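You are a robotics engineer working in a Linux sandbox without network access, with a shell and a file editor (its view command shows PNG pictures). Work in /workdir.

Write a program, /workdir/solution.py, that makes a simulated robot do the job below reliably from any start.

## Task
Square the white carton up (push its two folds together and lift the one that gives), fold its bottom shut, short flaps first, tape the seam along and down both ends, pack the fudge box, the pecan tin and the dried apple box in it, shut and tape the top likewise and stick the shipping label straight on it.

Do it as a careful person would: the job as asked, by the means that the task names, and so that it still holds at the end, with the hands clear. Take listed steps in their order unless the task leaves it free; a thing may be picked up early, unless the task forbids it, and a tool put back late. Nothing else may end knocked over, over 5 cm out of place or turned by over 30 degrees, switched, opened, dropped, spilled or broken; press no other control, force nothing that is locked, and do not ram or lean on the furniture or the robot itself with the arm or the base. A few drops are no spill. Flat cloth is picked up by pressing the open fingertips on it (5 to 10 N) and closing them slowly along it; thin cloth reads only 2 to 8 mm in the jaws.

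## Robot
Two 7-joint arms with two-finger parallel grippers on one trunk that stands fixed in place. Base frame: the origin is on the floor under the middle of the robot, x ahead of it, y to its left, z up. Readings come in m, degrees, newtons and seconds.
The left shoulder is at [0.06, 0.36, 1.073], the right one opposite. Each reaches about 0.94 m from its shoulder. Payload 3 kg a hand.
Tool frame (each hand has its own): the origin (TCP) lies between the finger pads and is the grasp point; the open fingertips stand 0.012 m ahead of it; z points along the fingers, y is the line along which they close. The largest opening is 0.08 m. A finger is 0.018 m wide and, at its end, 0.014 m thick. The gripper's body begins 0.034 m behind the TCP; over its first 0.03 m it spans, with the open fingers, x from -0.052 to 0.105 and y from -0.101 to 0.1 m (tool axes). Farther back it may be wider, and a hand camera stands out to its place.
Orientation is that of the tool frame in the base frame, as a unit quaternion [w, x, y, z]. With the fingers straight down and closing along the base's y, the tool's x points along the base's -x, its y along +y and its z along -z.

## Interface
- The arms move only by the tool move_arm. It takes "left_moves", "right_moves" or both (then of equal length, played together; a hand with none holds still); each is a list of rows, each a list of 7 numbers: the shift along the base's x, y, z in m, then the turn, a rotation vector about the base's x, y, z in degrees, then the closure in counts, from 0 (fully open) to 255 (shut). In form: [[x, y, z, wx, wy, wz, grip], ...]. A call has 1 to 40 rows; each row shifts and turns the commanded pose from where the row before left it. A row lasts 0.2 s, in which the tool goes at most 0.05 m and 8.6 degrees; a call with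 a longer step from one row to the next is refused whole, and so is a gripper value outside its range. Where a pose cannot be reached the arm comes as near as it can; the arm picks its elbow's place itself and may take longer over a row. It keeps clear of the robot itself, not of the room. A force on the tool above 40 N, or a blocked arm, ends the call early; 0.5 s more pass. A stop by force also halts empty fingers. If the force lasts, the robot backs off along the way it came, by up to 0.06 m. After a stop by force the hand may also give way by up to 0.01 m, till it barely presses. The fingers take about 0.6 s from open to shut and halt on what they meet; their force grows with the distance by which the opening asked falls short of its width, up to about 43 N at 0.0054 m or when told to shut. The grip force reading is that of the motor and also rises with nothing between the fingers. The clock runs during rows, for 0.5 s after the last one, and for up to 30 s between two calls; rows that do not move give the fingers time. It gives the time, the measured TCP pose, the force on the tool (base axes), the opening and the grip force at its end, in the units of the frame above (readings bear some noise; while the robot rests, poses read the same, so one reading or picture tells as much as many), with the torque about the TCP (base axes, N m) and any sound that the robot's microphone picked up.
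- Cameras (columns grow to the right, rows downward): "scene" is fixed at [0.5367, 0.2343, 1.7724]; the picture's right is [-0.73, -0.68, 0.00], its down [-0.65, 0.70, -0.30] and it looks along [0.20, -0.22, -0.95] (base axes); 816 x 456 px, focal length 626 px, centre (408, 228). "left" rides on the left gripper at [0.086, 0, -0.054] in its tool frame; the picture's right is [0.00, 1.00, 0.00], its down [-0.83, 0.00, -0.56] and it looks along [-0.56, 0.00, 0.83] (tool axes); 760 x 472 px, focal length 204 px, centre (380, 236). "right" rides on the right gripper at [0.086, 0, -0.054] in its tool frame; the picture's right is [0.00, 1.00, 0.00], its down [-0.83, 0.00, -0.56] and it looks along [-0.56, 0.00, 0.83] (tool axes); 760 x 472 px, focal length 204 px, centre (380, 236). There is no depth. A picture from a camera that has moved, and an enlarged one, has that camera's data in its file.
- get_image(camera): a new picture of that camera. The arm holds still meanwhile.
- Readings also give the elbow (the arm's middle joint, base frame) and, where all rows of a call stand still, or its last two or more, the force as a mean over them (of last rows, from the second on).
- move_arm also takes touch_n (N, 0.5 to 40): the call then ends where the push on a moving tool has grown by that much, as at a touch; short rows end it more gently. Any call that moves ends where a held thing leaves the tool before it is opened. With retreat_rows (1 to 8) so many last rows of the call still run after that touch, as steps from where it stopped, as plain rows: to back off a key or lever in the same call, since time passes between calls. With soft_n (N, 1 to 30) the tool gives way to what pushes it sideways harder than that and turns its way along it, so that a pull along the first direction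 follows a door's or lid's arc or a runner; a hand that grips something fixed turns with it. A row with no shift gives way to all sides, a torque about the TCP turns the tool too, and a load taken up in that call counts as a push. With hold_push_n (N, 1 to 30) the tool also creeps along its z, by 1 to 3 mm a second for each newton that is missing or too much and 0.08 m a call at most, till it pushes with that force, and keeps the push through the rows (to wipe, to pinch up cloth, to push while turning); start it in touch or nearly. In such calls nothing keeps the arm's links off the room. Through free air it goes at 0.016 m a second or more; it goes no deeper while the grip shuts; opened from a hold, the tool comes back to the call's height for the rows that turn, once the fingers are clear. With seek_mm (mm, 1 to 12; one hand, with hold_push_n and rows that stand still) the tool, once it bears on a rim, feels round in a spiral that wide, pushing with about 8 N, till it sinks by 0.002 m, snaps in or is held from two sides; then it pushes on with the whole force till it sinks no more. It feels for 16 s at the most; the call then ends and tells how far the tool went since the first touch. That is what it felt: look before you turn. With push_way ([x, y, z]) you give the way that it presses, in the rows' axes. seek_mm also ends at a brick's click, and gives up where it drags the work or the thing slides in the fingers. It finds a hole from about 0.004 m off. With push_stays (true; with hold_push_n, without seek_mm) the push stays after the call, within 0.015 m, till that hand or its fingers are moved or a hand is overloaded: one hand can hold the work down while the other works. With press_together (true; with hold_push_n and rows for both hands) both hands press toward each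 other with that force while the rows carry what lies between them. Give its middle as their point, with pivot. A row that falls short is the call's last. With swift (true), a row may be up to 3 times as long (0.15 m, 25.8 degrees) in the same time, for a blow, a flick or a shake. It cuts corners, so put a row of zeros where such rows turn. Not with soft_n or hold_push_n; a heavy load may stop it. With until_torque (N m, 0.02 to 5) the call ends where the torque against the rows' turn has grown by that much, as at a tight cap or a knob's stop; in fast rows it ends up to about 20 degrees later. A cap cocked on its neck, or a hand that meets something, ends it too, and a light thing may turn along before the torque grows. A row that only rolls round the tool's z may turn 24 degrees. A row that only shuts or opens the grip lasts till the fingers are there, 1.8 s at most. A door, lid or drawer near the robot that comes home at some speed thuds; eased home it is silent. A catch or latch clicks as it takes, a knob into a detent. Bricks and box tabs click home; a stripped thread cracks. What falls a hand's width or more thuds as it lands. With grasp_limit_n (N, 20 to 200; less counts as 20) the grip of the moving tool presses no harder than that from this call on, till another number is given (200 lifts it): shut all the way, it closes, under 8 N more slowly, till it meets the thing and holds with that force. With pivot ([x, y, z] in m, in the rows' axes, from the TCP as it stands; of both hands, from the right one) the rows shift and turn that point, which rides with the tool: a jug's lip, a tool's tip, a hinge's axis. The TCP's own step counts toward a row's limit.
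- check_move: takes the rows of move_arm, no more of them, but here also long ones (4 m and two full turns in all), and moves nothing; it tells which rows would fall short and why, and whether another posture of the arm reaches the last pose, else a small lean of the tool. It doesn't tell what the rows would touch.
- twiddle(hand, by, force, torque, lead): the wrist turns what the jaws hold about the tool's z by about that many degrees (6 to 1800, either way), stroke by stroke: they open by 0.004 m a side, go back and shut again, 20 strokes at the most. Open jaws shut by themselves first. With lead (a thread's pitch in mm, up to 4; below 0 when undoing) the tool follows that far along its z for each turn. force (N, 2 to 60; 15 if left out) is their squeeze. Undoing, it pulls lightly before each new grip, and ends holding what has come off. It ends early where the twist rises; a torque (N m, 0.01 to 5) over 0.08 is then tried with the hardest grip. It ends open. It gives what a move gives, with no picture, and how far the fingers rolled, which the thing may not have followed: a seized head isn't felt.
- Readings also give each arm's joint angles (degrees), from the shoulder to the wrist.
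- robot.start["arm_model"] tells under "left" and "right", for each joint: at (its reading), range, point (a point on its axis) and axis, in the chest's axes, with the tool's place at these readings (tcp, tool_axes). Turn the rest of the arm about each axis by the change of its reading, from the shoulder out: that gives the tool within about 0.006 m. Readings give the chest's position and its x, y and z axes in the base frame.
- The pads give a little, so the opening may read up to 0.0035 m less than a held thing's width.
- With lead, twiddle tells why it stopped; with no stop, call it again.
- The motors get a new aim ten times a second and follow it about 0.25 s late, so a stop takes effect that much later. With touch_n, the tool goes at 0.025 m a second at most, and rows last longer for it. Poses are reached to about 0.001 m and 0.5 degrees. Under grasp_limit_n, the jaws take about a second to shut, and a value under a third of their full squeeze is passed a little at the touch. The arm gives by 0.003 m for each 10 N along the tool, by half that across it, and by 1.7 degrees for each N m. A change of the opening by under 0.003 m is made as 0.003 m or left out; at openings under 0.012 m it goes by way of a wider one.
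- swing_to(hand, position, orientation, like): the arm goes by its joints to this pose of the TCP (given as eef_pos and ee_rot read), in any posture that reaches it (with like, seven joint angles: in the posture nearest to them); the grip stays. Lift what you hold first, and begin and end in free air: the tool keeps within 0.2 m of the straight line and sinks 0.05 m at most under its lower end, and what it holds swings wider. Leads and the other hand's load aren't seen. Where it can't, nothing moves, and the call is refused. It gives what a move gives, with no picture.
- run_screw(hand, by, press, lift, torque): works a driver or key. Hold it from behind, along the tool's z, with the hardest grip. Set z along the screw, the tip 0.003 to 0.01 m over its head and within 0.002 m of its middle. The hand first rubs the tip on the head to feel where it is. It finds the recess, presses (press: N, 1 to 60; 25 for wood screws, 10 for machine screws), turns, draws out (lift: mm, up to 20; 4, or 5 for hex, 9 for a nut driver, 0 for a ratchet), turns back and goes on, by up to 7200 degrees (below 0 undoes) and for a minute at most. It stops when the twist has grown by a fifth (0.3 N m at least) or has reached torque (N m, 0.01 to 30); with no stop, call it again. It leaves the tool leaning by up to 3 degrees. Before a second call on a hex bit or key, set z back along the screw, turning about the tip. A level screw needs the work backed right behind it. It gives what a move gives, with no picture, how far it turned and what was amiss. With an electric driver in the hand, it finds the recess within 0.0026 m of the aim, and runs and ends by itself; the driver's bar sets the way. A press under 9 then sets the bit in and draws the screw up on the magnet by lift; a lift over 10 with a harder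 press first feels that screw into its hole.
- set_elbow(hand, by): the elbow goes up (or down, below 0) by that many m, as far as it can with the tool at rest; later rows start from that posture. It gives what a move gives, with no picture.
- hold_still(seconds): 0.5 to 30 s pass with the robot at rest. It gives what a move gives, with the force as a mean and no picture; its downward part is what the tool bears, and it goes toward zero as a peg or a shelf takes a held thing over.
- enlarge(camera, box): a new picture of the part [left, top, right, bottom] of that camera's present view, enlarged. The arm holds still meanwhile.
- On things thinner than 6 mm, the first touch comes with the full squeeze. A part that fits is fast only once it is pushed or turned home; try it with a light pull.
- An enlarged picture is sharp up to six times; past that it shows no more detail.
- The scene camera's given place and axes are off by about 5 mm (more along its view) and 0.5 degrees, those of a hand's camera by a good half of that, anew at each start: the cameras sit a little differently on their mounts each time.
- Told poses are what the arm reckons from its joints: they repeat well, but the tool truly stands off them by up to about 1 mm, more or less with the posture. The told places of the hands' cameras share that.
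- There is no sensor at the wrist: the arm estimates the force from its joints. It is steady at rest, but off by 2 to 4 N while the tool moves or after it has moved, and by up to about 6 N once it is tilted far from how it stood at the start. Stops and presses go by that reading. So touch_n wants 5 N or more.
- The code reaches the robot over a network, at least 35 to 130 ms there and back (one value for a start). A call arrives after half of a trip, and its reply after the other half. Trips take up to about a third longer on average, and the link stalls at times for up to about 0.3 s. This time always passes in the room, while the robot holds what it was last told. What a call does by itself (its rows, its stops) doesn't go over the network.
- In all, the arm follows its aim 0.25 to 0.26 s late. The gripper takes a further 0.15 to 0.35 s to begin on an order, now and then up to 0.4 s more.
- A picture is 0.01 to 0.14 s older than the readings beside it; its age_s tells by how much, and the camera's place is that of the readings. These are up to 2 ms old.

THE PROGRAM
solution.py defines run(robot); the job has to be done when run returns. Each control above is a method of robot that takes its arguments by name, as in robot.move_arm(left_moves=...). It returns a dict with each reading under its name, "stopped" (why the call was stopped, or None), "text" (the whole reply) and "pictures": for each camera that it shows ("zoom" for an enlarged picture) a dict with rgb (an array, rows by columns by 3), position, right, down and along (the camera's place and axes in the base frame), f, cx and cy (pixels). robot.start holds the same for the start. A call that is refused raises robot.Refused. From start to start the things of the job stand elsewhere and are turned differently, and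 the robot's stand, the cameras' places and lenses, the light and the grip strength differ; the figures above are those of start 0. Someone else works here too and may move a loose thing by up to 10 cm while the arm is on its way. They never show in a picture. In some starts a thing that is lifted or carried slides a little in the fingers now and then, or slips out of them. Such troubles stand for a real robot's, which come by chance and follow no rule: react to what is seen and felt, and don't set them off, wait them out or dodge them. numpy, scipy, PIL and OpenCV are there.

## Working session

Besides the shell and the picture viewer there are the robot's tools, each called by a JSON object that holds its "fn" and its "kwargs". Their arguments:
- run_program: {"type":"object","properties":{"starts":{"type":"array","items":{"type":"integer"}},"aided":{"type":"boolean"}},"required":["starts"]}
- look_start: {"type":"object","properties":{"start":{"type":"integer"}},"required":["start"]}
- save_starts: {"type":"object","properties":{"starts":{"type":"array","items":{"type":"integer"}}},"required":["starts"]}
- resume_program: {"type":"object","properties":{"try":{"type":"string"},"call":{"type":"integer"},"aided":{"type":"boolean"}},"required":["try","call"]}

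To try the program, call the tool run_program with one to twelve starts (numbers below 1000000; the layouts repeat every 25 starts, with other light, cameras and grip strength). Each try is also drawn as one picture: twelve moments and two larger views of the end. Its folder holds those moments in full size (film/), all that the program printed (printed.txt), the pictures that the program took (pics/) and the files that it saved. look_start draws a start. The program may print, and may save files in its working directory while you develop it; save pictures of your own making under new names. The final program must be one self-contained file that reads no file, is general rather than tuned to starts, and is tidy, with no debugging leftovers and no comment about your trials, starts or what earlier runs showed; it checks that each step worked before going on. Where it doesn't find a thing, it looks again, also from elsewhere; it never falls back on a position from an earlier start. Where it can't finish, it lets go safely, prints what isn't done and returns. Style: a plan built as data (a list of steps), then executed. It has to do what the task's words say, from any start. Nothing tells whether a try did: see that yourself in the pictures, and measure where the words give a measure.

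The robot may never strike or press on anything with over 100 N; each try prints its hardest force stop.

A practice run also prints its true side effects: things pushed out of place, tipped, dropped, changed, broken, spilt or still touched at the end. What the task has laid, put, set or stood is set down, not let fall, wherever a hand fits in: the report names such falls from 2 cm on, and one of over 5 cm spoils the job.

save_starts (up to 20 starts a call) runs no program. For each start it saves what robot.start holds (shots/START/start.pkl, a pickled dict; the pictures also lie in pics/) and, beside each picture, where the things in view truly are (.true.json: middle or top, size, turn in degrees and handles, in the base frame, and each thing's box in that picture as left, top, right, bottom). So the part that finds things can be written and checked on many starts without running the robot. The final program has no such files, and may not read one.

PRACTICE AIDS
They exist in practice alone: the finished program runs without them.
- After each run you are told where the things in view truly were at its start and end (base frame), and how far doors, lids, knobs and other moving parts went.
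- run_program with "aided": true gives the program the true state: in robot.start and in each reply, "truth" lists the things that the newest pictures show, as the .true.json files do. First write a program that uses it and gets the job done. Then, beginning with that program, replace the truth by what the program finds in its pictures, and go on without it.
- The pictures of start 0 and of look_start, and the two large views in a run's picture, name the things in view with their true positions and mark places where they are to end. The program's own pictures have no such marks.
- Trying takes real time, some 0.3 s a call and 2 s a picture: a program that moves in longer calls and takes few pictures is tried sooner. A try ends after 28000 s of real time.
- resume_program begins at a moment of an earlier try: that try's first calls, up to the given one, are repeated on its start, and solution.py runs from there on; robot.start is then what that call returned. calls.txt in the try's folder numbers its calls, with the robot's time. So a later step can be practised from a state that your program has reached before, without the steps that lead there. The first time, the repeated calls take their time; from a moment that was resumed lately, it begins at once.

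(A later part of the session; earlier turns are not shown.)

```bash
cd /workdir && cat src/a_base.py
```

```text
"""Square up a flat carton, shut and tape its bottom, pack it, shut and tape its top and label it.

Lengths are in metres and angles in degrees. Heights count from the table top. Each thing has its
own frame (a Place); in the carton's, x runs across it away from the robot and y along it to the left.
"""
import math
from collections import Counter, namedtuple
from contextlib import suppress
from functools import partial
from itertools import islice, product

import cv2
import numpy as np
from scipy.spatial.transform import Rotation

X, Y, Z = np.eye(3)
LEFT, RIGHT = 1, -1
HANDS = (LEFT, RIGHT)
NAME = {LEFT: "left", RIGHT: "right"}
TABLE_TOP = 0.74 * Z


class Trouble(Exception):
    """A step did not go as it should."""


# ---------------------------------------------------------------- geometry

def cos(angle):
    return math.cos(math.radians(angle))


def sin(angle):
    return math.sin(math.radians(angle))


def wrap(angle, period=360):
    return (angle + period / 2) % period - period / 2


def bearing(v):
    return math.degrees(math.atan2(v[1], v[0]))


def vec(*values):
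    return np.array(values, float)


def unit(v):
    return v / np.linalg.norm(v)


def rot(axis, angle):
    return cv2.Rodrigues(axis * math.radians(angle))[0]


def rotvec(R):
    return Rotation.from_matrix(R).as_rotvec(degrees=True)


def sweep(start, end, step):
    """Evenly spaced values from start to end, at most step apart."""
    return np.linspace(start, end, math.ceil(abs(end - start) / step) + 1)


def lean(side, angle):
    """Tool axes of a hand that leans out to that side from upright, its camera on the inside."""
    along = -Z * cos(angle) - side * Y * sin(angle)
    camera = Z * sin(angle) - side * Y * cos(angle)
    return np.column_stack([camera, np.cross(along, camera), along])


def reaching(angle):
    """Tool axes of a hand that points along x by that angle from straight down, its camera ahead."""
    return rot(Z, -90) @ lean(RIGHT, angle)


def block(xs, ys, zs):
    return np.array([(x, y, z) for x in xs for y in ys for z in zs], float)


def lattice(sides, spacing):
    return block(*(sweep(*ends, spacing) for ends in sides))


def drum(x, y, radius, zs):
    return np.array([(x + radius * cos(a), y + radius * sin(a), z) for a in range(0, 360, 20) for z in zs])


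class Pose(namedtuple("Pose", "p R w")):
    """A hand's position, axes and jaw opening."""

    def moved(self, shift):
        return Pose(self.p + shift, self.R, self.w)

    def turned(self, R):
        return Pose(R @ self.p, R @ self.R, self.w)

    def backed(self, distance):
        return self.moved(-distance * self.R[:, 2])

    def jaws(self, opening):
        return Pose(self.p, self.R, opening)


class Place(namedtuple("Place", "x y yaw")):
    """A frame that lies on the table."""

    def point(self, p):
        return np.asarray(p) @ rot(Z, self.yaw).T + (self.x, self.y, 0)

    def local(self, p):
        return (np.asarray(p) - (self.x, self.y, 0)) @ rot(Z, self.yaw)

    @property
    def inverse(self):
        return Place(*self.local((0, 0, 0))[:2], -self.yaw)

    def pose(self, pose):
        return pose.turned(rot(Z, self.yaw)).moved((self.x, self.y, 0))

    def shifted(self, x, y, turn=0):
        return Place(*self.point((x, y, 0))[:2], self.yaw + turn)

    def toward(self, other, part):
        return Place(*(a + (b - a) * part for a, b in zip(self, other)))

    def distance(self, other):
        return math.hypot(self[0] - other[0], self[1] - other[1])


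BASE = Place(0, 0, 0)


# ---------------------------------------------------------------- the robot

TIP, PAD, FINGER, OPEN = 0.0115, 0.009, 0.014, 0.08
HAND_BODY = [
    ((-0.022, 0.022), (-0.103, 0.103), (-0.11, -0.037)),
    ((-0.052, -0.028), (-0.016, 0.016), (-0.083, -0.048)),
    ((0.072, 0.112), (-0.016, 0.016), (-0.088, -0.052)),
    ((-0.042, 0.042), (-0.042, 0.042), (-0.29, -0.11)),
]
ELBOW_OUT = vec(-40, 40, 45, 105, 70, 60, 35)
EASY, CLEAR = 3, 0.22
POSTURES = [ELBOW_OUT, vec(0, 45, 0, 85, 0, 50, -40), vec(0, 45, 0, 85, 0, 50, -160)]


def finger_blocks(opening):
    half = opening / 2
    return [((-PAD, PAD), (side * (half + inner), side * (half + outer)), zs) for side in (1, -1)
            for inner, outer, zs in ((0, FINGER, (-0.008, TIP)), (0.005, 0.025, (-0.04, -0.02)))]


def tip_at(point, R, edge, opening):
    """The pose that puts the line x = edge of the fingertips at the point."""
    return Pose(point - R @ vec(edge, 0, TIP), R, opening)


def jacobian(tool, points, axes):
    return np.vstack([np.cross(axes, tool - points).T, 0.3 * axes.T])


class Arm:
    """An arm's kinematics."""

    def __init__(self, model, chest, chest_axes):
        turn = np.array(chest_axes, float).T
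        self.zero = np.array(model["at"], float)
        self.low, self.high = np.array(model["range"], float).T + ((2,), (-2,))
        self.points = np.array(model["point"]) @ turn.T + chest
        self.axes = np.array([unit(turn @ axis) for axis in model["axis"]])
        self.tcp = turn @ model["tcp"] + chest
        self.tool = Rotation.from_matrix(turn @ np.array(model["tool_axes"]).T).as_matrix()
        self.shoulder = self.points[0]

    def forward(self, joints):
        """The tool's position and axes, and each joint's point and axis."""
        R, shift = np.eye(3), np.zeros(3)
        points, axes = np.empty((2, 7, 3))
        for i, angle in enumerate(joints - self.zero):
            points[i], axes[i] = R @ self.points[i] + shift, R @ self.axes[i]
            R = R @ rot(self.axes[i], angle)
            shift = points[i] - R @ self.points[i]
        return R @ self.tcp + shift, R @ self.tool, points, axes

    def solve(self, pose, joints, rounds=25, keep_elbow=False):
        """Joint angles near the given ones that reach the pose, and by how much they miss it."""
        joints = np.array(joints, float)
        for _ in range(rounds):
            p, R, points, axes = self.forward(joints)
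            error = np.r_[pose.p - p, 0.3 * cv2.Rodrigues(pose.R @ R.T)[0].ravel()]
            miss = np.linalg.norm(error)
            if miss < 3e-4:
                break
            error *= min(1, 0.08 / miss)
            rates = jacobian(p, points, axes)
            rates[:, 2] *= not keep_elbow
            for _ in range(2):
                change = rates.T @ np.linalg.solve(rates @ rates.T + 4e-4 * np.eye(6), error)
                stuck = np.where(change < 0, joints <= self.low, joints >= self.high)
                if not stuck.any():
                    break
                rates[:, stuck] = 0
            joints = np.clip(joints + np.degrees(change), self.low, self.high)
        return joints, miss

    def margin(self, joints):
        return np.minimum(joints - self.low, self.high - joints).min()

    def follow(self, poses, joints):
        """The joint angles after tracking the poses, and the strain of that: over EASY the arm may fall short."""
        strain = 0
        for pose in poses:
            reached, miss = self.solve(pose, joints)
            leap, margin = np.abs(reached - joints).max(), self.margin(reached)
            strain = max(strain, 2000 * max(0, miss - 0.0005) + 0.1 * max(0, leap - 25) + 0.15 * max(0, 15 - margin))
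            joints = reached
        return joints, strain

    def swivel(self, pose, joints, way):
        """The postures for the pose that follow one another as the elbow swings one way."""
        postures, heading = [], way * np.eye(7)[2]
        for _ in range(12):
            p, _, points, axes = self.forward(joints)
            idle = np.linalg.svd(jacobian(p, points, axes))[2][-1]
            heading = idle * np.sign(idle @ heading)
            joints, miss = self.solve(pose, np.clip(joints + 15 * heading, self.low, self.high))
            if miss > 0.001 or abs(joints[0]) > 115:
                break
            postures.append(joints)
        return postures

    def reaches(self, pose):
        """Whether some posture takes the pose well within the joints' ranges."""
        found = (self.solve(pose, start, 50) for start in POSTURES)
        return self.slack(pose) > 0.004 and any(miss < 0.001 and self.margin(joints) > 6 for joints, miss in found)

    def slack(self, pose):
        """How much farther the arm could stretch at this pose."""
        x, y, z = ((self.shoulder - pose.backed(0.21).p) @ pose.R).T
        return 0.718 - np.hypot(np.hypot(x, y) - 0.088, z)

    def drawn_in(self, pose):
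        """The pose, moved level toward the shoulder if it would stretch the arm out."""
        return pose.moved(unit((self.shoulder - pose.backed(0.21).p) * (1, 1, 0)) * max(0, 0.012 - self.slack(pose)))


def between(start, end, long_way=False):
    """Poses that tip the tool over by the shortest way and roll it the short or the long way round."""
    axis = np.cross(start.R[:, 2], end.R[:, 2])
    tilt = math.degrees(math.atan2(np.linalg.norm(axis), start.R[:, 2] @ end.R[:, 2]))
    axis = unit(axis) if tilt > 1e-3 else X
    roll = rotvec((rot(axis, tilt) @ start.R).T @ end.R)[2]
    roll -= 360 * np.sign(roll) * long_way
    count = int(max(np.linalg.norm(end.p - start.p) / 0.045, math.hypot(tilt, roll) / 8.3)) + 1
    return [Pose(start.p + (end.p - start.p) * part, rot(axis, tilt * part) @ start.R @ rot(Z, roll * part), end.w)
            for part in np.arange(1, count + 1) / count]


def line(poses):
    return [pose for start, end in zip(poses, poses[1:]) for pose in between(start, end)]


def over(start, goal, height=0.28):
    """The corners of a way to the goal that keeps at least so high."""
    return [pose.moved(Z * (height - pose.p[2])) for pose in (start, goal) if pose.p[2] < height - 0.01] + [goal]


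class Rig:
    """The robot's controls, in terms of poses."""

    def __init__(self, robot):
        self.robot, self.reading = robot, robot.start
        chest = np.array(robot.start["chest position"]) - TABLE_TOP
        self.arms = {h: Arm(robot.start["arm_model"][NAME[h]], chest, robot.start["chest axes"]) for h in HANDS}
        self.aim = {h: self.pose(h) for h in HANDS}

    def read(self, hand, key):
        return np.array(self.reading[f"{NAME[hand]}_{key}"], float)

    def pose(self, hand):
        R = Rotation.from_quat(np.roll(self.read(hand, "ee_rot"), -1)).as_matrix()
        return Pose(self.read(hand, "eef_pos") - TABLE_TOP, R, self.opening(hand))

    def opening(self, hand):
        return float(self.read(hand, "gripper_width"))

    def joints(self, hand):
        return self.read(hand, "joint angles")

    def force(self, hand):
        return self.read(hand, "mean force" if f"{NAME[hand]}_mean force" in self.reading else "force")

    def give(self, hand):
        """How far the hand is held off its aim."""
        return self.pose(hand).p - self.aim[hand].p

    def resync(self, hands):
        for hand in hands:
            self.aim[hand] = self.pose(hand).jaws(self.aim[hand].w)

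    def note(self, reading):
        self.reading = reading
        if reading["stopped"]:
            self.resync(HANDS)
            raise Trouble(f"a move was stopped ({reading['stopped']})")

    def move(self, place, paths, step=0.04, turn=8, **options):
        """Take each hand in straight lines through its poses, which are given in the place's frame."""
        rows = {hand: [] for hand in paths}
        for i in range(max(map(len, paths.values()))):
            legs = {}
            for hand, path in paths.items():
                start, end = self.aim[hand], place.pose(path[min(i, len(path) - 1)])
                legs[hand], self.aim[hand] = np.r_[end.p - start.p, rotvec(end.R @ start.R.T)], end
            count = max(math.ceil(max(np.linalg.norm(leg[:3]) / step, np.linalg.norm(leg[3:]) / turn, 1) - 1e-6)
                        for leg in legs.values())
            for hand, leg in legs.items():
                closure = float(np.clip(255 * (1 - self.aim[hand].w / OPEN), 0, 255))
                rows[hand] += [(leg / count).tolist() + [closure]] * count
        for first in range(0, max(map(len, rows.values())), 40):
            moves = {f"{NAME[hand]}_moves": rows[hand][first:first + 40] for hand in paths}
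            self.note(self.robot.move_arm(**moves, **options))
        short = [hand for hand in paths if np.linalg.norm(self.give(hand)) > 0.025]
        if short:
            self.resync(short)
            raise Trouble(f"the {NAME[short[0]]} hand fell short of its aim")

    def route(self, hand, poses, then=(), direct=False):
        """A way through the poses that suits the joints, also for the poses that follow then, and its strain."""
        arm, legs = self.arms[hand], list(zip([self.aim[hand], *poses], poses))
        turning = np.argmax([np.linalg.norm(rotvec(end.R @ start.R.T)) for start, end in legs])
        choices = []
        for long_way in (False, True):
            path = [pose for index, leg in enumerate(legs) for pose in between(*leg, long_way and index == turning)]
            path[:-1] = [arm.drawn_in(pose) if pose.p[2] > CLEAR else pose for pose in path[:-1]]
            joints, strain = arm.follow(path + line([poses[-1], *then]), self.joints(hand))
            choices.append((strain + 2.5 * long_way + 0.3 * max(0, abs(joints[6] + 45) - 150), long_way, path, strain))
            if direct or choices[0][0] < 2.5:
                break
        return min(choices)[2:]

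    def fly(self, place, paths, then=None, direct=False):
        """Go fast through free air, in a way that also suits the paths that follow then."""
        routes, later = {}, {}
        for hand, path in paths.items():
            later[hand] = [place.pose(pose) for pose in then[hand]] if then else []
            route = self.route(hand, [place.pose(pose) for pose in path], later[hand], direct)[0]
            self.limber(hand, route + later[hand])
            routes[hand] = self.vault(hand, route, later[hand])
        self.move(BASE, routes, 0.049, 8.5)
        for hand, route in routes.items():
            if np.linalg.norm(self.give(hand)) > 0.006 or np.linalg.norm(rotvec(self.pose(hand).R.T @ route[-1].R)) > 2.5:
                self.resync([hand])
                self.move(BASE, {hand: route[-1:]})
            self.limber(hand, later[hand])

    def swing(self, hand, pose, like):
        """Go by the joints to the pose, in the posture nearest to the given one; tell whether there was a way to it."""
        orientation = np.roll(Rotation.from_matrix(pose.R).as_quat(), 1)
        try:
            self.note(self.robot.swing_to(hand=NAME[hand], position=(pose.p + TABLE_TOP).tolist(),
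                                          orientation=orientation.tolist(), like=like.tolist()))
        except self.robot.Refused:
            return False
        self.aim[hand] = pose.jaws(self.aim[hand].w)
        return True

    def settle(self, hand, posture):
        """Take the posture where the hand is, unless the arm nearly has it."""
        if np.abs(self.joints(hand) - posture).max() > 40:
            self.swing(hand, self.aim[hand], posture)

    def limber(self, hand, poses):
        """If the coming poses would strain the arm and the hand is well clear, swing the elbow to where it suits them."""
        arm, joints, start = self.arms[hand], self.joints(hand), self.aim[hand]
        path = line([start, *poses])
        least, best = arm.follow(path, joints)[1], []
        for way in (1, -1) if least > EASY / 2 and start.p[2] > CLEAR else ():
            postures = arm.swivel(start, joints, way)
            for count in range(2, len(postures) + 1, 2):
                if (cost := arm.follow(path, postures[count - 1])[1] + 0.2 * count) < least:
                    least, best = cost, postures[:count]
        for posture in best[::-6][::-1]:
            self.swing(hand, start, posture)

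    def vault(self, hand, route, later):
        """If the route is too much for the arm, go by the joints over its high part. Give what is left of it."""
        arm, high = self.arms[hand], [index for index, pose in enumerate(route) if pose.p[2] > CLEAR]
        later = line([route[-1], *later])
        strain = arm.follow(route + later, self.joints(hand))[1]
        if not high or strain < 2 * EASY:
            return route
        rest = route[high[-1]:]
        postures = [arm.solve(rest[0], start, 60)[0] for start in POSTURES]
        strains = [arm.follow(rest + later, posture)[1] for posture in postures]
        if min(strains) > strain / 2:
            return route
        self.move(BASE, {hand: route[:high[0] + 1]}, 0.049, 8.5)
        return rest if self.swing(hand, rest[0], postures[np.argmin(strains)]) else route[high[0]:]

    def shift(self, hand, by, step=0.04):
        self.move(BASE, {hand: [self.aim[hand].moved(by)]}, step)

    def grip(self, hands, opening, **options):
        self.move(BASE, {hand: [self.aim[hand].jaws(opening)] for hand in hands}, **options)

    def solids(self, camera):
        """The parts of the robot that may stand in the view of a hand's camera."""
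        parts = []
        for hand in HANDS:
            pose, joints = self.pose(hand), self.arms[hand].forward(self.joints(hand))[2]
            fingers = [block(*sides) for sides in finger_blocks(pose.w)]
            near = [np.vstack(fingers[:2]), np.vstack(fingers[2:])]
            if hand != camera:
                near += [block(*sides) for sides in HAND_BODY]
                bulk = block(*[(-0.06, 0.06)] * 3)
                parts.append(np.vstack([joints[3] + bulk, joints[5] + bulk]))
            parts += [points @ pose.R.T + pose.p for points in near]
        return parts

    def picture(self, hand):
        return self.robot.get_image(camera=NAME[hand])["pictures"][NAME[hand]]
```

```bash
cd /workdir && cat src/b_see.py
```

```text
# ---------------------------------------------------------------- the things

WHITE, RED, PURPLE, BLUE, GREEN, YELLOW, ORANGE, SLATE, DARK, HIDDEN = range(10)
TAPE = (YELLOW, ORANGE)
TABLE_HUE = (0.6, -0.12)
# A colour's hue is (log red/green, log blue/green).
HUES = [(WHITE, (0.02, -0.05)), (RED, TABLE_HUE), (PURPLE, (0.47, 0.6)), (BLUE, (-0.3, 0.4)), (GREEN, (-0.5, -0.5)),
        (YELLOW, (0.3, -1.1)), (YELLOW, (0.15, -0.75)), (ORANGE, (0.5, -0.75)), (SLATE, (-0.11, 0.15))]


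def votes(pro, neutral=()):
    """For each colour, how it speaks for a thing being at a pixel."""
    table = -np.ones(HIDDEN + 1, np.float32)
    table[[HIDDEN, *neutral]] = 0
    table[list(pro)] = 1
    return table


CARTON, FUDGE, TIN, APPLE, GUN, FEEDER = "carton", "fudge box", "pecan tin", "dried apple box", "tape gun", "label feeder"
GOODS = {FUDGE: (0.1, 0.052, 0.036), TIN: (0.056, 0.056, 0.062), APPLE: (0.085, 0.05, 0.04)}
LOOSE = (*GOODS, GUN)
BODY = {name: [block((-0.5, 0.5), (-0.5, 0.5), (0, 1)) * size] for name, size in GOODS.items()}
# The gun's frame has its origin under the roll's hub and x along the handle; the feeder's is that of its label.
HANDLE = block((-0.183, -0.056), (-0.0366, -0.0146), (0.012, 0.046))
ROLLER = vec(0.112, -0.0596, 0.029)
GUN_BODY = [HANDLE, drum(0.006, 0, 0.053, (0, 0.058)), drum(*ROLLER[:2], 0.012, (0, 0.058))]
TAPE_SPAN = np.vstack([block([x], [y], (0.005, 0.053)) for x, y in ((0.046, 0.035), (0.121, -0.052))])
LABEL = block((-0.057, 0.057), (-0.038, 0.038), [0.075])
FEEDER_BODY = [block((-0.033, 0.085), (-0.06, 0.06), (0, 0.075)), LABEL]
# A stance is a way in which a thing can rest: how it is tipped over, and the turn after which it looks the same.
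FLAT = np.eye(3)
BOX_STANCES = [(FLAT, 180), (rot(X, 90), 180), (rot(X, 90) @ rot(Z, 90), 180)]
# The gun may also lie on its other side, its belly, its back or its nose: so far rolled round its handle, and pitched.
GUN_RESTS = [(0, 0), (180, 0), (90, -7), (-90, -20), (-90, 49)]
# layers: (convex solids, colour votes) to match in pictures; body: blocks to keep clear of.
Kind = namedtuple("Kind", "layers body stances")
KINDS = {
    GUN: Kind([([HANDLE, drum(0.006, 0, 0.036, [0.058])], votes([BLUE], [WHITE, SLATE, DARK, *TAPE])),
               ([*GUN_BODY, TAPE_SPAN], votes([BLUE, *TAPE], [WHITE, SLATE, DARK]))],
              GUN_BODY, [(rot(Y, pitch) @ rot(X, roll), 360) for roll, pitch in GUN_RESTS]),
    FUDGE: Kind([(BODY[FUDGE], votes([PURPLE], [WHITE, SLATE, DARK]))], BODY[FUDGE], BOX_STANCES),
    TIN: Kind([([drum(0, 0, 0.028, (0, 0.062))], votes([GREEN, YELLOW], [WHITE, DARK, ORANGE]))],
              BODY[TIN], [(FLAT, 1), (rot(X, 90), 180)]),
    APPLE: Kind([(BODY[APPLE], votes([YELLOW], [WHITE, DARK, ORANGE]))], BODY[APPLE], BOX_STANCES),
    FEEDER: Kind([(FEEDER_BODY, votes([SLATE, DARK], [WHITE, BLUE])), ([LABEL], 2 * votes([WHITE]))], FEEDER_BODY, [(FLAT, 360)]),
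}


class Placed:
    """What has a place on the table as its first three fields."""

    @property
    def place(self):
        return Place(*self[:3])

    def at(self, place, **changes):
        return self._replace(**place._asdict(), **changes)


class Thing(Placed, namedtuple("Thing", "x y yaw lift roll pitch stance name")):
    """A loose thing: its place, how far it is raised and tilted by what it rests on, and the number of its stance."""

    @classmethod
    def flat(cls, name, place):
        return cls(*place, 0, 0, 0, 0, name)

    @property
    def period(self):
        return KINDS[self.name].stances[self.stance][1]

    @property
    def size(self):
        kind = KINDS[self.name]
        return np.ptp(np.vstack(kind.body) @ kind.stances[self.stance][0].T, axis=0)

    @property
    def askew(self):
        return bool(self.roll or self.pitch)

    def resting(self, place):
        return self.at(place, lift=0, roll=0, pitch=0)

    def turned_to(self, yaw):
        """The same thing, told by another of the turns in which it looks alike."""
        roll, pitch, _ = rot(Z, self.yaw - yaw) @ (self.roll, self.pitch, 0)
        return self._replace(yaw=yaw, roll=roll, pitch=pitch)

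    def pose(self, pose):
        """A pose that is given for the thing at rest at the origin, where the thing is now."""
        middle = Z * self.size[2] / 2
        return self.place.pose(pose.moved(-middle).turned(rot(X, self.roll) @ rot(Y, self.pitch)).moved(middle + self.lift * Z))

    def tipped(self, pose):
        """A pose that is given for the thing lying flat at the origin, as it is when the thing rests there in its stance."""
        kind = KINDS[self.name]
        R, body = kind.stances[self.stance][0], np.vstack(kind.body)
        middle = Z * body[:, 2].max() / 2
        return pose.moved(-middle).turned(R).moved(-Z * ((body - middle) @ R[2]).min())

    def solids(self, parts=None):
        frame = self.pose(self.tipped(Pose(0 * Z, FLAT, 0)))
        return [part @ frame.R.T + frame.p for part in parts or KINDS[self.name].body]

    def roof(self):
        """Points all over the thing's top."""
        spans = [np.transpose([part.min(axis=0), part.max(axis=0)]) for part in self.at(BASE).solids()]
        return self.place.point(np.vstack([lattice((xs, ys, (top, top)), 0.012) for xs, ys, (_, top) in spans]))


LENGTH, WIDTH, FLAP, BOARD = 0.22, 0.15, 0.075, 0.0035
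END, SIDE = LENGTH / 2 + BOARD, WIDTH / 2 + BOARD
ON_FLAPS, ON_BOTTOM, FLOOR = 0.176, 0.1035, 0.005
# The outline of a finger as its hand's camera sees it, in tool axes from the pad's face.
FINGER_OUTLINE = np.array([(-PAD, 0, -0.0056), (-PAD, 0.009, -0.0056), (PAD, 0.009, -0.0056), (PAD, 0.009, 0.0089), (PAD, 0, 0.0089),
                           (PAD, FINGER, 0.0089), (PAD, FINGER, -0.0056), (PAD, 0.0265, -0.0236)])
PANEL = block((-1, 1), (0, 1), (0, 1))
EDGES = np.array([((u, v, 0.7), X) for v in (0, 1) for u in sweep(-0.875, 0.875, 0.125)]
                 + [((u, v, 0.7), Y) for u in (-1, 1) for v in sweep(0.125, 0.875, 0.125)])
# An edge that two panels share counts once.
OWN_EDGES = np.array([[(index % 4 < 2 or abs(u) < 1) and (index < 4 or v > 0) for u, v, _ in EDGES[:, 0]] for index in range(8)])
# Changes to try in fitting: shifts, a turn, turns that leave one end wall where it is, the shear, and each flap.
CARTON_STEPS = np.insert(np.diag((0.005, 0.005, 1.5, 3, 5, 5, 5, 5)), [3], [(side * 0.006, 0, 3, -3, 0, 0, 0, 0) for side in HANDS], 0)
DOUBT = vec(0, 0, 1.5, 1.5, 0.45, 0.45, 0.45, 0.45)
CARD_VOTES = votes([WHITE, ORANGE], [DARK, SLATE, PURPLE, GREEN, YELLOW, BLUE])


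class Carton(Placed, namedtuple("Carton", "x y yaw shear near far left right rim lying")):
    """The carton: its place, the angle of its corners, how far each flap at its mouth is folded in,
    the height of their hinges when it stands, and whether it lies with its mouth toward -x."""

    @property
    def spread(self):
        """Whether it stands with its flaps bent out, ready for packing."""
        return not self.lying and max(self.left, self.right) < -20

    def holds(self, thing):
        return self.rim == ON_BOTTOM and (abs(self.place.local((thing.x, thing.y, 0))) < (SIDE, END, 1)).all()

    def panels(self):
        """For the four walls and then their flaps: the middle of the foot, and the half width, height and thickness."""
        across = vec(sin(self.shear), -cos(self.shear), 0) * WIDTH / 2
        along, outward = Y * LENGTH / 2, vec(cos(self.shear), sin(self.shear), 0)
        walls, flaps = [], []
        for middle, half, normal, angle, drop in (
                (-across, along, -X, self.near, 0), (across, along, X, self.far, 0),
                (along, across, outward, self.left, 0.004), (-along, across, -outward, self.right, 0.004)):
            up, face = Z * cos(angle) - normal * sin(angle), normal * cos(angle) + Z * sin(angle)
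            walls.append((middle, half, self.rim * Z, BOARD * normal))
            flaps.append((middle + (self.rim - drop) * Z, 0.98 * half, FLAP * up, BOARD * face))
        panels = np.array(walls + flaps)
        if self.lying:
            panels = panels @ rot(Y, 90)
            panels[:, 0] += (self.rim + FLAP) / 2, 0, across[0] + BOARD
        return self.place.point(panels[:, 0]), panels[:, 1:] @ rot(Z, self.yaw).T

    def solids(self, hollow=False):
        feet, sizes = self.panels()
        corners = feet[:, None] + PANEL @ sizes
        return list(corners) if hollow else [np.vstack(corners[:4]), *corners[4:]]

    def edges(self, eye):
        """Points on the panels' edges that show from the eye, and each edge's direction there."""
        feet, sizes = self.panels()
        points, ways = (feet[:, None] + EDGES[:, 0] @ sizes)[OWN_EDGES], (EDGES[:, 1] @ sizes)[OWN_EDGES]
        start, end = ((p - feet[:, None]) @ np.linalg.inv(sizes) - (0, 0.5, 0.5) for p in (eye, points))
        part = start[..., 2:] / (start - end + 1e-9)[..., 2:]
        crossed = (abs(start + part * (end - start)) < (1, 0.5, 1)) & (0 < part) & (part < 0.99)
        shown = ~crossed.all(axis=2).any(axis=0)
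        return points[shown], ways[shown]


# ---------------------------------------------------------------- seeing

class View:
    """A picture, sorted into colours."""

    def __init__(self, picture, hidden):
        rgb = cv2.GaussianBlur(picture["rgb"].astype(np.float32), (0, 0), 0.7) + 4
        self.rgb = cv2.resize(rgb, None, fx=2, fy=2)
        self.eye = np.array(picture["position"]) - TABLE_TOP
        self.axes = np.array([picture["right"], picture["down"], picture["along"]], float)
        self.focal, self.centre = 2 * picture["f"], 2 * vec(picture["cx"], picture["cy"]) - 0.5
        self.hidden = self.cover(hidden, 10)
        self.hidden[int(self.centre[1] + 0.74 * self.focal):] = True
        shade = cv2.GaussianBlur(np.log(self.rgb[..., 1]), (0, 0), 1.2)
        self.slopes = np.dstack([*np.gradient(shade), ~self.hidden])
        self.colours = None

    def hues(self):
        return np.log(self.rgb[..., ::2] / self.rgb[..., 1:2])

    def table_light(self):
        """The colour cast and the brightness that the red table top shows."""
        seen = ~self.hidden[::4, ::4]
        hues, bright = self.hues()[::4, ::4][seen], self.rgb[::4, ::4, 0][seen]
        reddish = abs(hues[:, 1] - TABLE_HUE[1]) < 0.35
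        table = reddish & (hues[:, 0] > np.percentile(hues[reddish, 0], 95) - 0.2)
        return np.median(hues[table], axis=0) - TABLE_HUE, np.median(bright[table])

    def sort_colours(self, cast, brightness):
        ticks = (np.arange(128) - 63.5) / 32
        gaps = [np.add.outer((ticks - red) ** 2, (ticks - blue) ** 2) for _, (red, blue) in HUES]
        nearest = np.array([colour for colour, _ in HUES], np.uint8)[np.argmin(gaps, axis=0)]
        index = np.clip((self.hues() - np.float32(cast)) * 32 + 64, 0, 127).astype(np.uint8)
        self.colours = nearest[index[..., 0], index[..., 1]]
        self.colours[(self.colours == WHITE) & (self.rgb[..., 1] < 0.55 * brightness)] = DARK
        self.colours[(self.colours == SLATE) & (self.rgb[..., 1] > 0.9 * brightness)] = WHITE
        self.colours[self.hidden] = HIDDEN

    def project(self, points):
        seen = (points - self.eye) @ self.axes.T
        return self.centre + self.focal * seen[..., :2] / np.maximum(seen[..., 2:], 0.02)

    def draw(self, mask, solids, corner=(0, 0)):
        for points in solids:
            outline = cv2.convexHull(np.rint((self.project(points) - corner) * 16).astype(np.int32))
            cv2.fillConvexPoly(mask, outline, 1, shift=4)
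        return mask

    def cover(self, solids, margin=0):
        """The pixels that the solids cover."""
        ahead = [points for points in solids if ((points - self.eye) @ self.axes[2]).max() > 0.02]
        mask = self.draw(np.zeros(self.rgb.shape[:2], np.uint8), ahead)
        return cv2.dilate(mask, np.ones((2 * margin + 1,) * 2)) > 0

    def sample(self, image, points, outside=0):
        """The image's values where a grid of points shows."""
        return cv2.remap(image, self.project(points).astype(np.float32), None, cv2.INTER_NEAREST,
                         borderMode=cv2.BORDER_CONSTANT, borderValue=outside)

    def shows(self, colours, points):
        """For each point, whether the picture has one of the colours there."""
        return np.isin(self.sample(self.colours, points[None], HIDDEN)[0], colours)

    def contrast(self, points, ways, robot=False):
        """How well the picture bears out edges that run these ways through the points."""
        run = self.project(points + 0.01 * ways) - self.project(points)
        down, right, seen = self.sample(self.slopes, points[None])[0].T
        slope = abs(right * run[:, 1] - down * run[:, 0]) / (np.linalg.norm(run, axis=1) + 1e-9)
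        return (slope / (slope + (0.1 if robot else 0.012)) - 0.45) @ np.maximum(seen, robot)

    def mount_error(self, pose):
        """How far a hand's camera sits off its stated place, in tool axes, going by where the open fingers show."""
        corners = FINGER_OUTLINE + pose.w / 2 * Y
        marks = np.array([(start + part * way, way) * vec(1, side, 1) for start, way in zip(corners, np.diff(corners, axis=0))
                          for part in sweep(0.15, 0.85, 0.14) for side in (1, -1)]) @ pose.R.T

        def score(error):
            return self.contrast(marks[:, 0] + pose.p - pose.R @ error, marks[:, 1], robot=True) - 2e4 * error @ error

        return climb(score, max(block(*[sweep(-0.009, 0.009, 0.0015)] * 3), key=score), 0.001 * np.eye(3), 4)[0]

    def ground(self):
        """Where each pixel's ray meets the table's plane."""
        columns, rows = np.meshgrid(*(np.arange(n, dtype=np.float32) for n in self.rgb.shape[1::-1]))
        rays = np.dstack([columns - self.centre[0], rows - self.centre[1], np.full_like(rows, self.focal)]) @ self.axes
        return self.eye + rays * (self.eye[2] / np.maximum(-rays[..., 2:], 1))


class Evidence:
    """The votes of the pixels of one picture around some solids."""

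    def __init__(self, view, ballot, solids, margin):
        points = np.vstack(solids)
        self.view, self.pixel = view, max((points.mean(0) - view.eye) @ view.axes[2], 0.05) / view.focal
        pixels, size = view.project(points), np.array(ballot.shape[::-1])
        self.corner = np.clip(pixels.min(0) - margin / self.pixel, 0, size - 2).astype(int)
        end = np.clip(pixels.max(0) + margin / self.pixel, self.corner + 2, size).astype(int)
        self.ballot = ballot[self.corner[1]:end[1], self.corner[0]:end[0]]
        self.soft = cv2.GaussianBlur(self.ballot, (0, 0), 2)

    def mask(self, solids):
        return self.view.draw(np.zeros(self.soft.shape, np.uint8), solids, self.corner)

    def score(self, solids):
        """The area that speaks for the solids less that against them, in square centimetres."""
        mask = self.mask(solids)
        return cv2.mean(self.soft, mask)[0] * cv2.countNonZero(mask) * (100 * self.pixel) ** 2

    def tally(self, solids):
        """Pixel counts: for and against inside the outline, all inside, and for and against just outside."""
        mask = self.mask(solids)
        rim, band = (cv2.dilate(mask, np.ones((2 * int(width / self.pixel) + 1,) * 2)) for width in (0.003, 0.012))
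        inside, outside = self.ballot[mask > 0], self.ballot[band > rim]
        return vec((inside > 0).sum(), (inside < 0).sum(), inside.size, (outside > 0).sum(), (outside < 0).sum() + 0.2 * outside.size)


# Shares of the pixels: for a thing and against it inside its outline, and for it just outside.
Match = namedtuple("Match", "pro contra spill")


def match(evidence, solids):
    pro, contra, inside, spill, clean = sum(item.tally(solids) for item in evidence)
    return Match(pro / (inside + 1), contra / (inside + 1), spill / (spill + clean + 1))


def climb(score, start, steps, levels):
    """Pattern search for the values with the highest score, by steps that halve from level to level."""
    best, steps = np.array(start, float), np.vstack([steps, -steps])
    top = score(best)
    for level in range(levels):
        for _ in range(10):
            before = best
            for change in steps / 2 ** level:
                if change.any() and (value := score(best + change)) > top:
                    best, top = best + change, value
            if best is before:
                break
            if (value := score(2 * best - before)) > top:
                best, top = 2 * best - before, value
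    return best, top


def fit_thing(guess, layers, fallen):
    """The score and the state of the thing near the guess that best fits the evidence for its layers."""
    def score(values):
        thing = Thing(*values, *guess[6:])
        area = sum(item.score(parts) for solids, items in layers for parts in [thing.solids(solids)] for item in items)
        sunk = max(0, -min(part[:, 2].min() for part in thing.solids())) if fallen else 0
        return area - abs(area) * (0.03 * bool(guess.stance) + abs(values[3:]) @ (0.5, 0.001, 0.001) + 5 * sunk)

    steps = np.diag((0.02, 0.02, 14 * (guess.period > 1), 0.02, 14, 14))
    start = max((climb(score, guess._replace(yaw=yaw)[:6], steps[:3], 2) for yaw in range(0, guess.period, 30)), key=lambda end: end[1])[0]
    if fallen:
        rays = [item.view.eye - (*start[:2], 0) for item in layers[0][1]]
        steps = np.vstack([steps] + [0.02 * vec(x / z, y / z, 0, 1, 0, 0) for x, y, z in rays])
    values, top = climb(score, start, steps if fallen else steps[:3] / 4, 5)
    return top, Thing(*values, *guess[6:])._replace(yaw=wrap(values[2], guess.period))


CELL = 0.005
GRID = np.dstack(np.meshgrid(np.arange(0.2, 1.35, CELL), np.arange(-0.95, 1.15, CELL), 0.0, indexing="ij"))


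def cells(chart, points):
    """The values of a chart of the table under the points."""
    index = np.clip(np.rint((points[..., :2] - GRID[0, 0, :2]) / CELL), 0, np.array(chart.shape) - 1).astype(int)
    return chart[index[..., 0], index[..., 1]]


def footprint(points):
    corners = np.rint((points[:, 1::-1] - GRID[0, 0, 1::-1]) / CELL * 16).astype(np.int32)
    return cv2.fillConvexPoly(np.zeros(GRID.shape[:2], np.uint8), cv2.convexHull(corners), 1, shift=4) > 0


def depth(region):
    """How far each cell lies inside the region."""
    return cv2.distanceTransform(region.astype(np.uint8), cv2.DIST_L2, 5) * CELL


def patches(region, width, area):
    """The parts of a region that are at least so wide and so large."""
    opened = cv2.morphologyEx(region.astype(np.uint8), cv2.MORPH_OPEN, np.ones((round(width / CELL),) * 2))
    _, labels, stats, _ = cv2.connectedComponentsWithStats(opened)
    return (labels > 0) & (stats[labels, cv2.CC_STAT_AREA] * CELL ** 2 > area)


class Scene:
    """What is known of the table and the things on it."""

    def __init__(self, rig):
        self.rig, self.light, self.mount_errors = rig, {}, {hand: [] for hand in HANDS}
        self.things, self.carton = {}, None
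        self.table = self.clutter = np.zeros(GRID.shape[:2], bool)

    def look(self, *hands):
        views = []
        for hand in hands:
            view, pose, errors = View(self.rig.picture(hand), self.rig.solids(hand)), self.rig.pose(hand), self.mount_errors[hand]
            if hand not in self.light:
                self.light[hand] = view.table_light()
            if len(errors) < 5 and pose.w > 0.075:
                errors.append(view.mount_error(pose))
            view.eye += pose.R @ np.median(errors, axis=0)
            view.sort_colours(*self.light[hand])
            views.append(view)
        return views

    def bodies(self, but=()):
        parts = [part for name, thing in self.things.items() if name not in but for part in thing.solids()]
        return parts + (self.carton.solids(self.carton.spread) if self.carton and CARTON not in but else [])

    def heights(self, but=(), margin=0.01):
        """A chart of how high things stand on the table."""
        chart = np.minimum(1.6 * depth(self.clutter) + 0.02 * self.clutter, 0.3 * ("clutter" not in but)).astype(np.float32)
        for points in self.bodies(but):
            chart = np.maximum(chart, footprint(points) * np.float32(points[:, 2].max()))
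        return cv2.dilate(chart, cv2.getStructuringElement(cv2.MORPH_ELLIPSE, (2 * round(margin / CELL) + 1,) * 2))

    def heights_of(self, name):
        return self.heights(but=[other for other in (*KINDS, CARTON, "clutter") if other != name])

    def chart_table(self, views):
        red = np.any([view.sample(view.colours, GRID, HIDDEN) == RED for view in views], axis=0)
        top = patches(red, 0.025, 0.01) | self.table
        if not top.any():
            raise Trouble("the table is not in sight")
        self.table = footprint(GRID[top])

    def chart_clutter(self, views):
        """Chart whatever stands on the table besides the things of the job."""
        bare, taken = np.zeros((2, *GRID.shape[:2]), bool)
        for view in views:
            colours = view.sample(np.where(view.cover(self.bodies(), 8), np.uint8(HIDDEN), view.colours), GRID, HIDDEN)
            bare |= colours == RED
            taken |= (colours != RED) & (colours != HIDDEN)
        self.clutter = patches(taken & ~bare & (depth(self.table) > 0.025), 0.015, 0.0005)

    def peaks(self, views, ballots, height, size, near):
        """The likeliest spots on the table for a thing of that size."""
        charts = [view.sample(np.maximum(ballot, 0), GRID + height * Z) for view, ballot in zip(views, ballots)]
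        chart = cv2.blur((np.max(charts, axis=0) + np.mean(charts, axis=0)) * (self.table & ~self.clutter), (round(size / CELL),) * 2)
        if near:
            chart[np.linalg.norm(GRID[..., :2] - near[:2], axis=2) > 0.15] = 0
        spots, floor = [], 0.2 * chart.max()
        while len(spots) < 4 and chart.max() > floor:
            spots.append(GRID[np.unravel_index(chart.argmax(), chart.shape)][:2])
            chart[np.linalg.norm(GRID[..., :2] - spots[-1], axis=2) < 1.3 * size] = 0
        return spots

    def ballots(self, views, table, name):
        """Each picture's votes on a thing, without those that the other things account for."""
        ballots, carton = [], self.carton
        for view in views:
            ballot, covered = table[view.colours], view.cover(self.bodies([name]), 2)
            telling = np.isin(view.colours, (PURPLE, GREEN, BLUE))
            if name in GOODS:
                yellow = view.cover(self.bodies([name, FUDGE, FEEDER, CARTON]), 2)
                if carton and not carton.spread:
                    yellow |= view.cover(carton.solids(), 2)
                telling |= ~yellow
            ballots.append(ballot * (~covered | (view.colours == RED) | (telling & (ballot > 0))))
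        return ballots

    def seek(self, name, views, lost=False):
        """Find a thing in the pictures and note how it lies; tell whether it was found.

        One that is lost may lie anywhere, in any stance and on anything."""
        kind, last = KINDS[name], None if lost else self.things.get(name)
        ballots = [self.ballots(views, table, name) for _, table in kind.layers]
        outline, lift, found = np.vstack(kind.layers[0][0]), last.lift if last else 0, []
        fallen = lost or bool(last and last.askew)
        for spot in self.peaks(views, ballots[0], lift + 0.8 * outline[:, 2].max(), np.ptp(outline[:, 1]), last):
            around = [Place(*spot, yaw).point(outline + lift * Z) for yaw in range(0, 360, 45)]
            layers = [(solids, [Evidence(view, ballot, around, 0.04) for view, ballot in zip(views, layer)])
                      for (solids, _), layer in zip(kind.layers, ballots)]
            stances = range(len(kind.stances)) if fallen else [last.stance if last else 0]
            thing = max(fit_thing(Thing(*spot, 0, lift, 0, 0, stance, name), layers, fallen) for stance in stances)[1]
            if fallen and not cells(self.heights([name], 0), thing.roof()).any():
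                floor = FLOOR * self.carton.holds(thing)
                thing = max(fit_thing(Thing(*thing[:3], floor, 0, 0, stance, name), layers, False) for stance in stances)[1]
            fits = [match(items, thing.solids(solids)) for solids, items in layers]
            if min(fit.pro for fit in fits) > 0.15:
                found.append((fits[-1].pro - 2 * fits[-1].contra - 1.5 * fits[-1].spill, thing))
        quality, thing = max(found, default=(0, None))
        if quality > 0.05:
            self.things[name] = thing
        return quality > 0.05

    def fit_carton(self, views, guesses, flat=False):
        """The carton near one of the guesses that best fits the pictures, and how well it does."""
        plain = (depth(self.table) > 0.01) & (depth(~self.clutter) > 0.015)
        around = [part for guess in guesses for part in guess.solids()]
        evidence = [Evidence(view, np.where(cells(plain, view.ground()), ballot, np.minimum(ballot, 0)), around, 0.14)
                    for view, ballot in zip(views, self.ballots(views, CARD_VOTES, CARTON))]
        results = []
        for guess in guesses:
            def outline(values, guess=guess):
                solids = Carton(*values, *guess[8:]).solids()
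                return sum(item.score(solids) for item in evidence) - np.sqrt(1 + abs(values - guess[:8])) @ DOUBT

            def score(values, guess=guess, outline=outline):
                carton = Carton(*values, *guess[8:])
                return outline(values) + 0.4 * sum(view.contrast(*carton.edges(view.eye)) for view in views)

            values, top = climb(outline, guess[:8], 8 * CARTON_STEPS[:3], 7 if flat else 4)
            if not flat:
                values = max((climb(score, start, CARTON_STEPS[:6], 2)[0] for start in (values, guess[:8])), key=score)
                for flap in np.eye(8, dtype=bool)[4:]:
                    values = max([values] + [np.where(flap, angle, values) for angle in range(-70, 106, 5)], key=score)
                values, top = climb(score, values, CARTON_STEPS, 4)
            results.append((top, Carton(*values, *guess[8:])))
        carton = max(results)[1]
        return carton, match(evidence, carton.solids())

    def seek_carton(self, views, guesses):
        """Find the carton near one of the guesses and note how it is; tell whether it was found."""
        carton, fit = self.fit_carton(views, guesses)
        found = fit.pro > 0.08 + 3 * fit.contra
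        if found:
            self.carton = carton
        return found

    def seek_lost_carton(self, views):
        spots = self.peaks(views, self.ballots(views, votes([WHITE]), CARTON), 0.07, 0.15, None)
        return any(self.seek_carton(views, [self.carton.at(Place(*spot, self.carton.yaw + turn)) for turn in (-45, 0, 45, 90)])
                   for spot in sorted(spots, key=self.carton.place.distance))

    def seek_flat_carton(self, views):
        """Find the flat carton, and by the slits between its flaps which way round it lies."""
        found = []
        for spot in self.peaks(views, self.ballots(views, votes([WHITE]), CARTON), 0, 0.22, None):
            guesses = [Carton(*spot, yaw, 2, 0, 0, 0, 0, ON_FLAPS, True) for yaw in (-40, 0, 40)]
            carton, fit = self.fit_carton(views, guesses, flat=True)
            if fit.pro > 0.4 and fit.contra < 0.08 and fit.spill < 0.25:
                found.append((fit.spill + fit.contra - fit.pro, carton))
        if not found:
            return False
        carton = min(found)[1]
        carton = carton._replace(yaw=wrap(carton.yaw, 180))
        slit = {}
        for side in HANDS:
            ys = side * (LENGTH - WIDTH) / 2 + np.arange(-0.015, 0.015, 0.001)
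            lines = carton.place.point([[(end * x, y, 0.01) for y in ys] for end in (1, -1) for x in sweep(0.06, 0.115, 0.005)])
            rows = np.vstack([view.sample(view.rgb[..., 1] * ~view.hidden, lines) for view in views])
            rows = rows[rows.min(axis=1) > 0]
            slit[side] = np.median(1 - rows.min(axis=1) / np.median(rows, axis=1)) if len(rows) else 0.15
        self.carton = carton._replace(yaw=carton.yaw - 180 * (slit[RIGHT] > slit[LEFT]))
        return True
```

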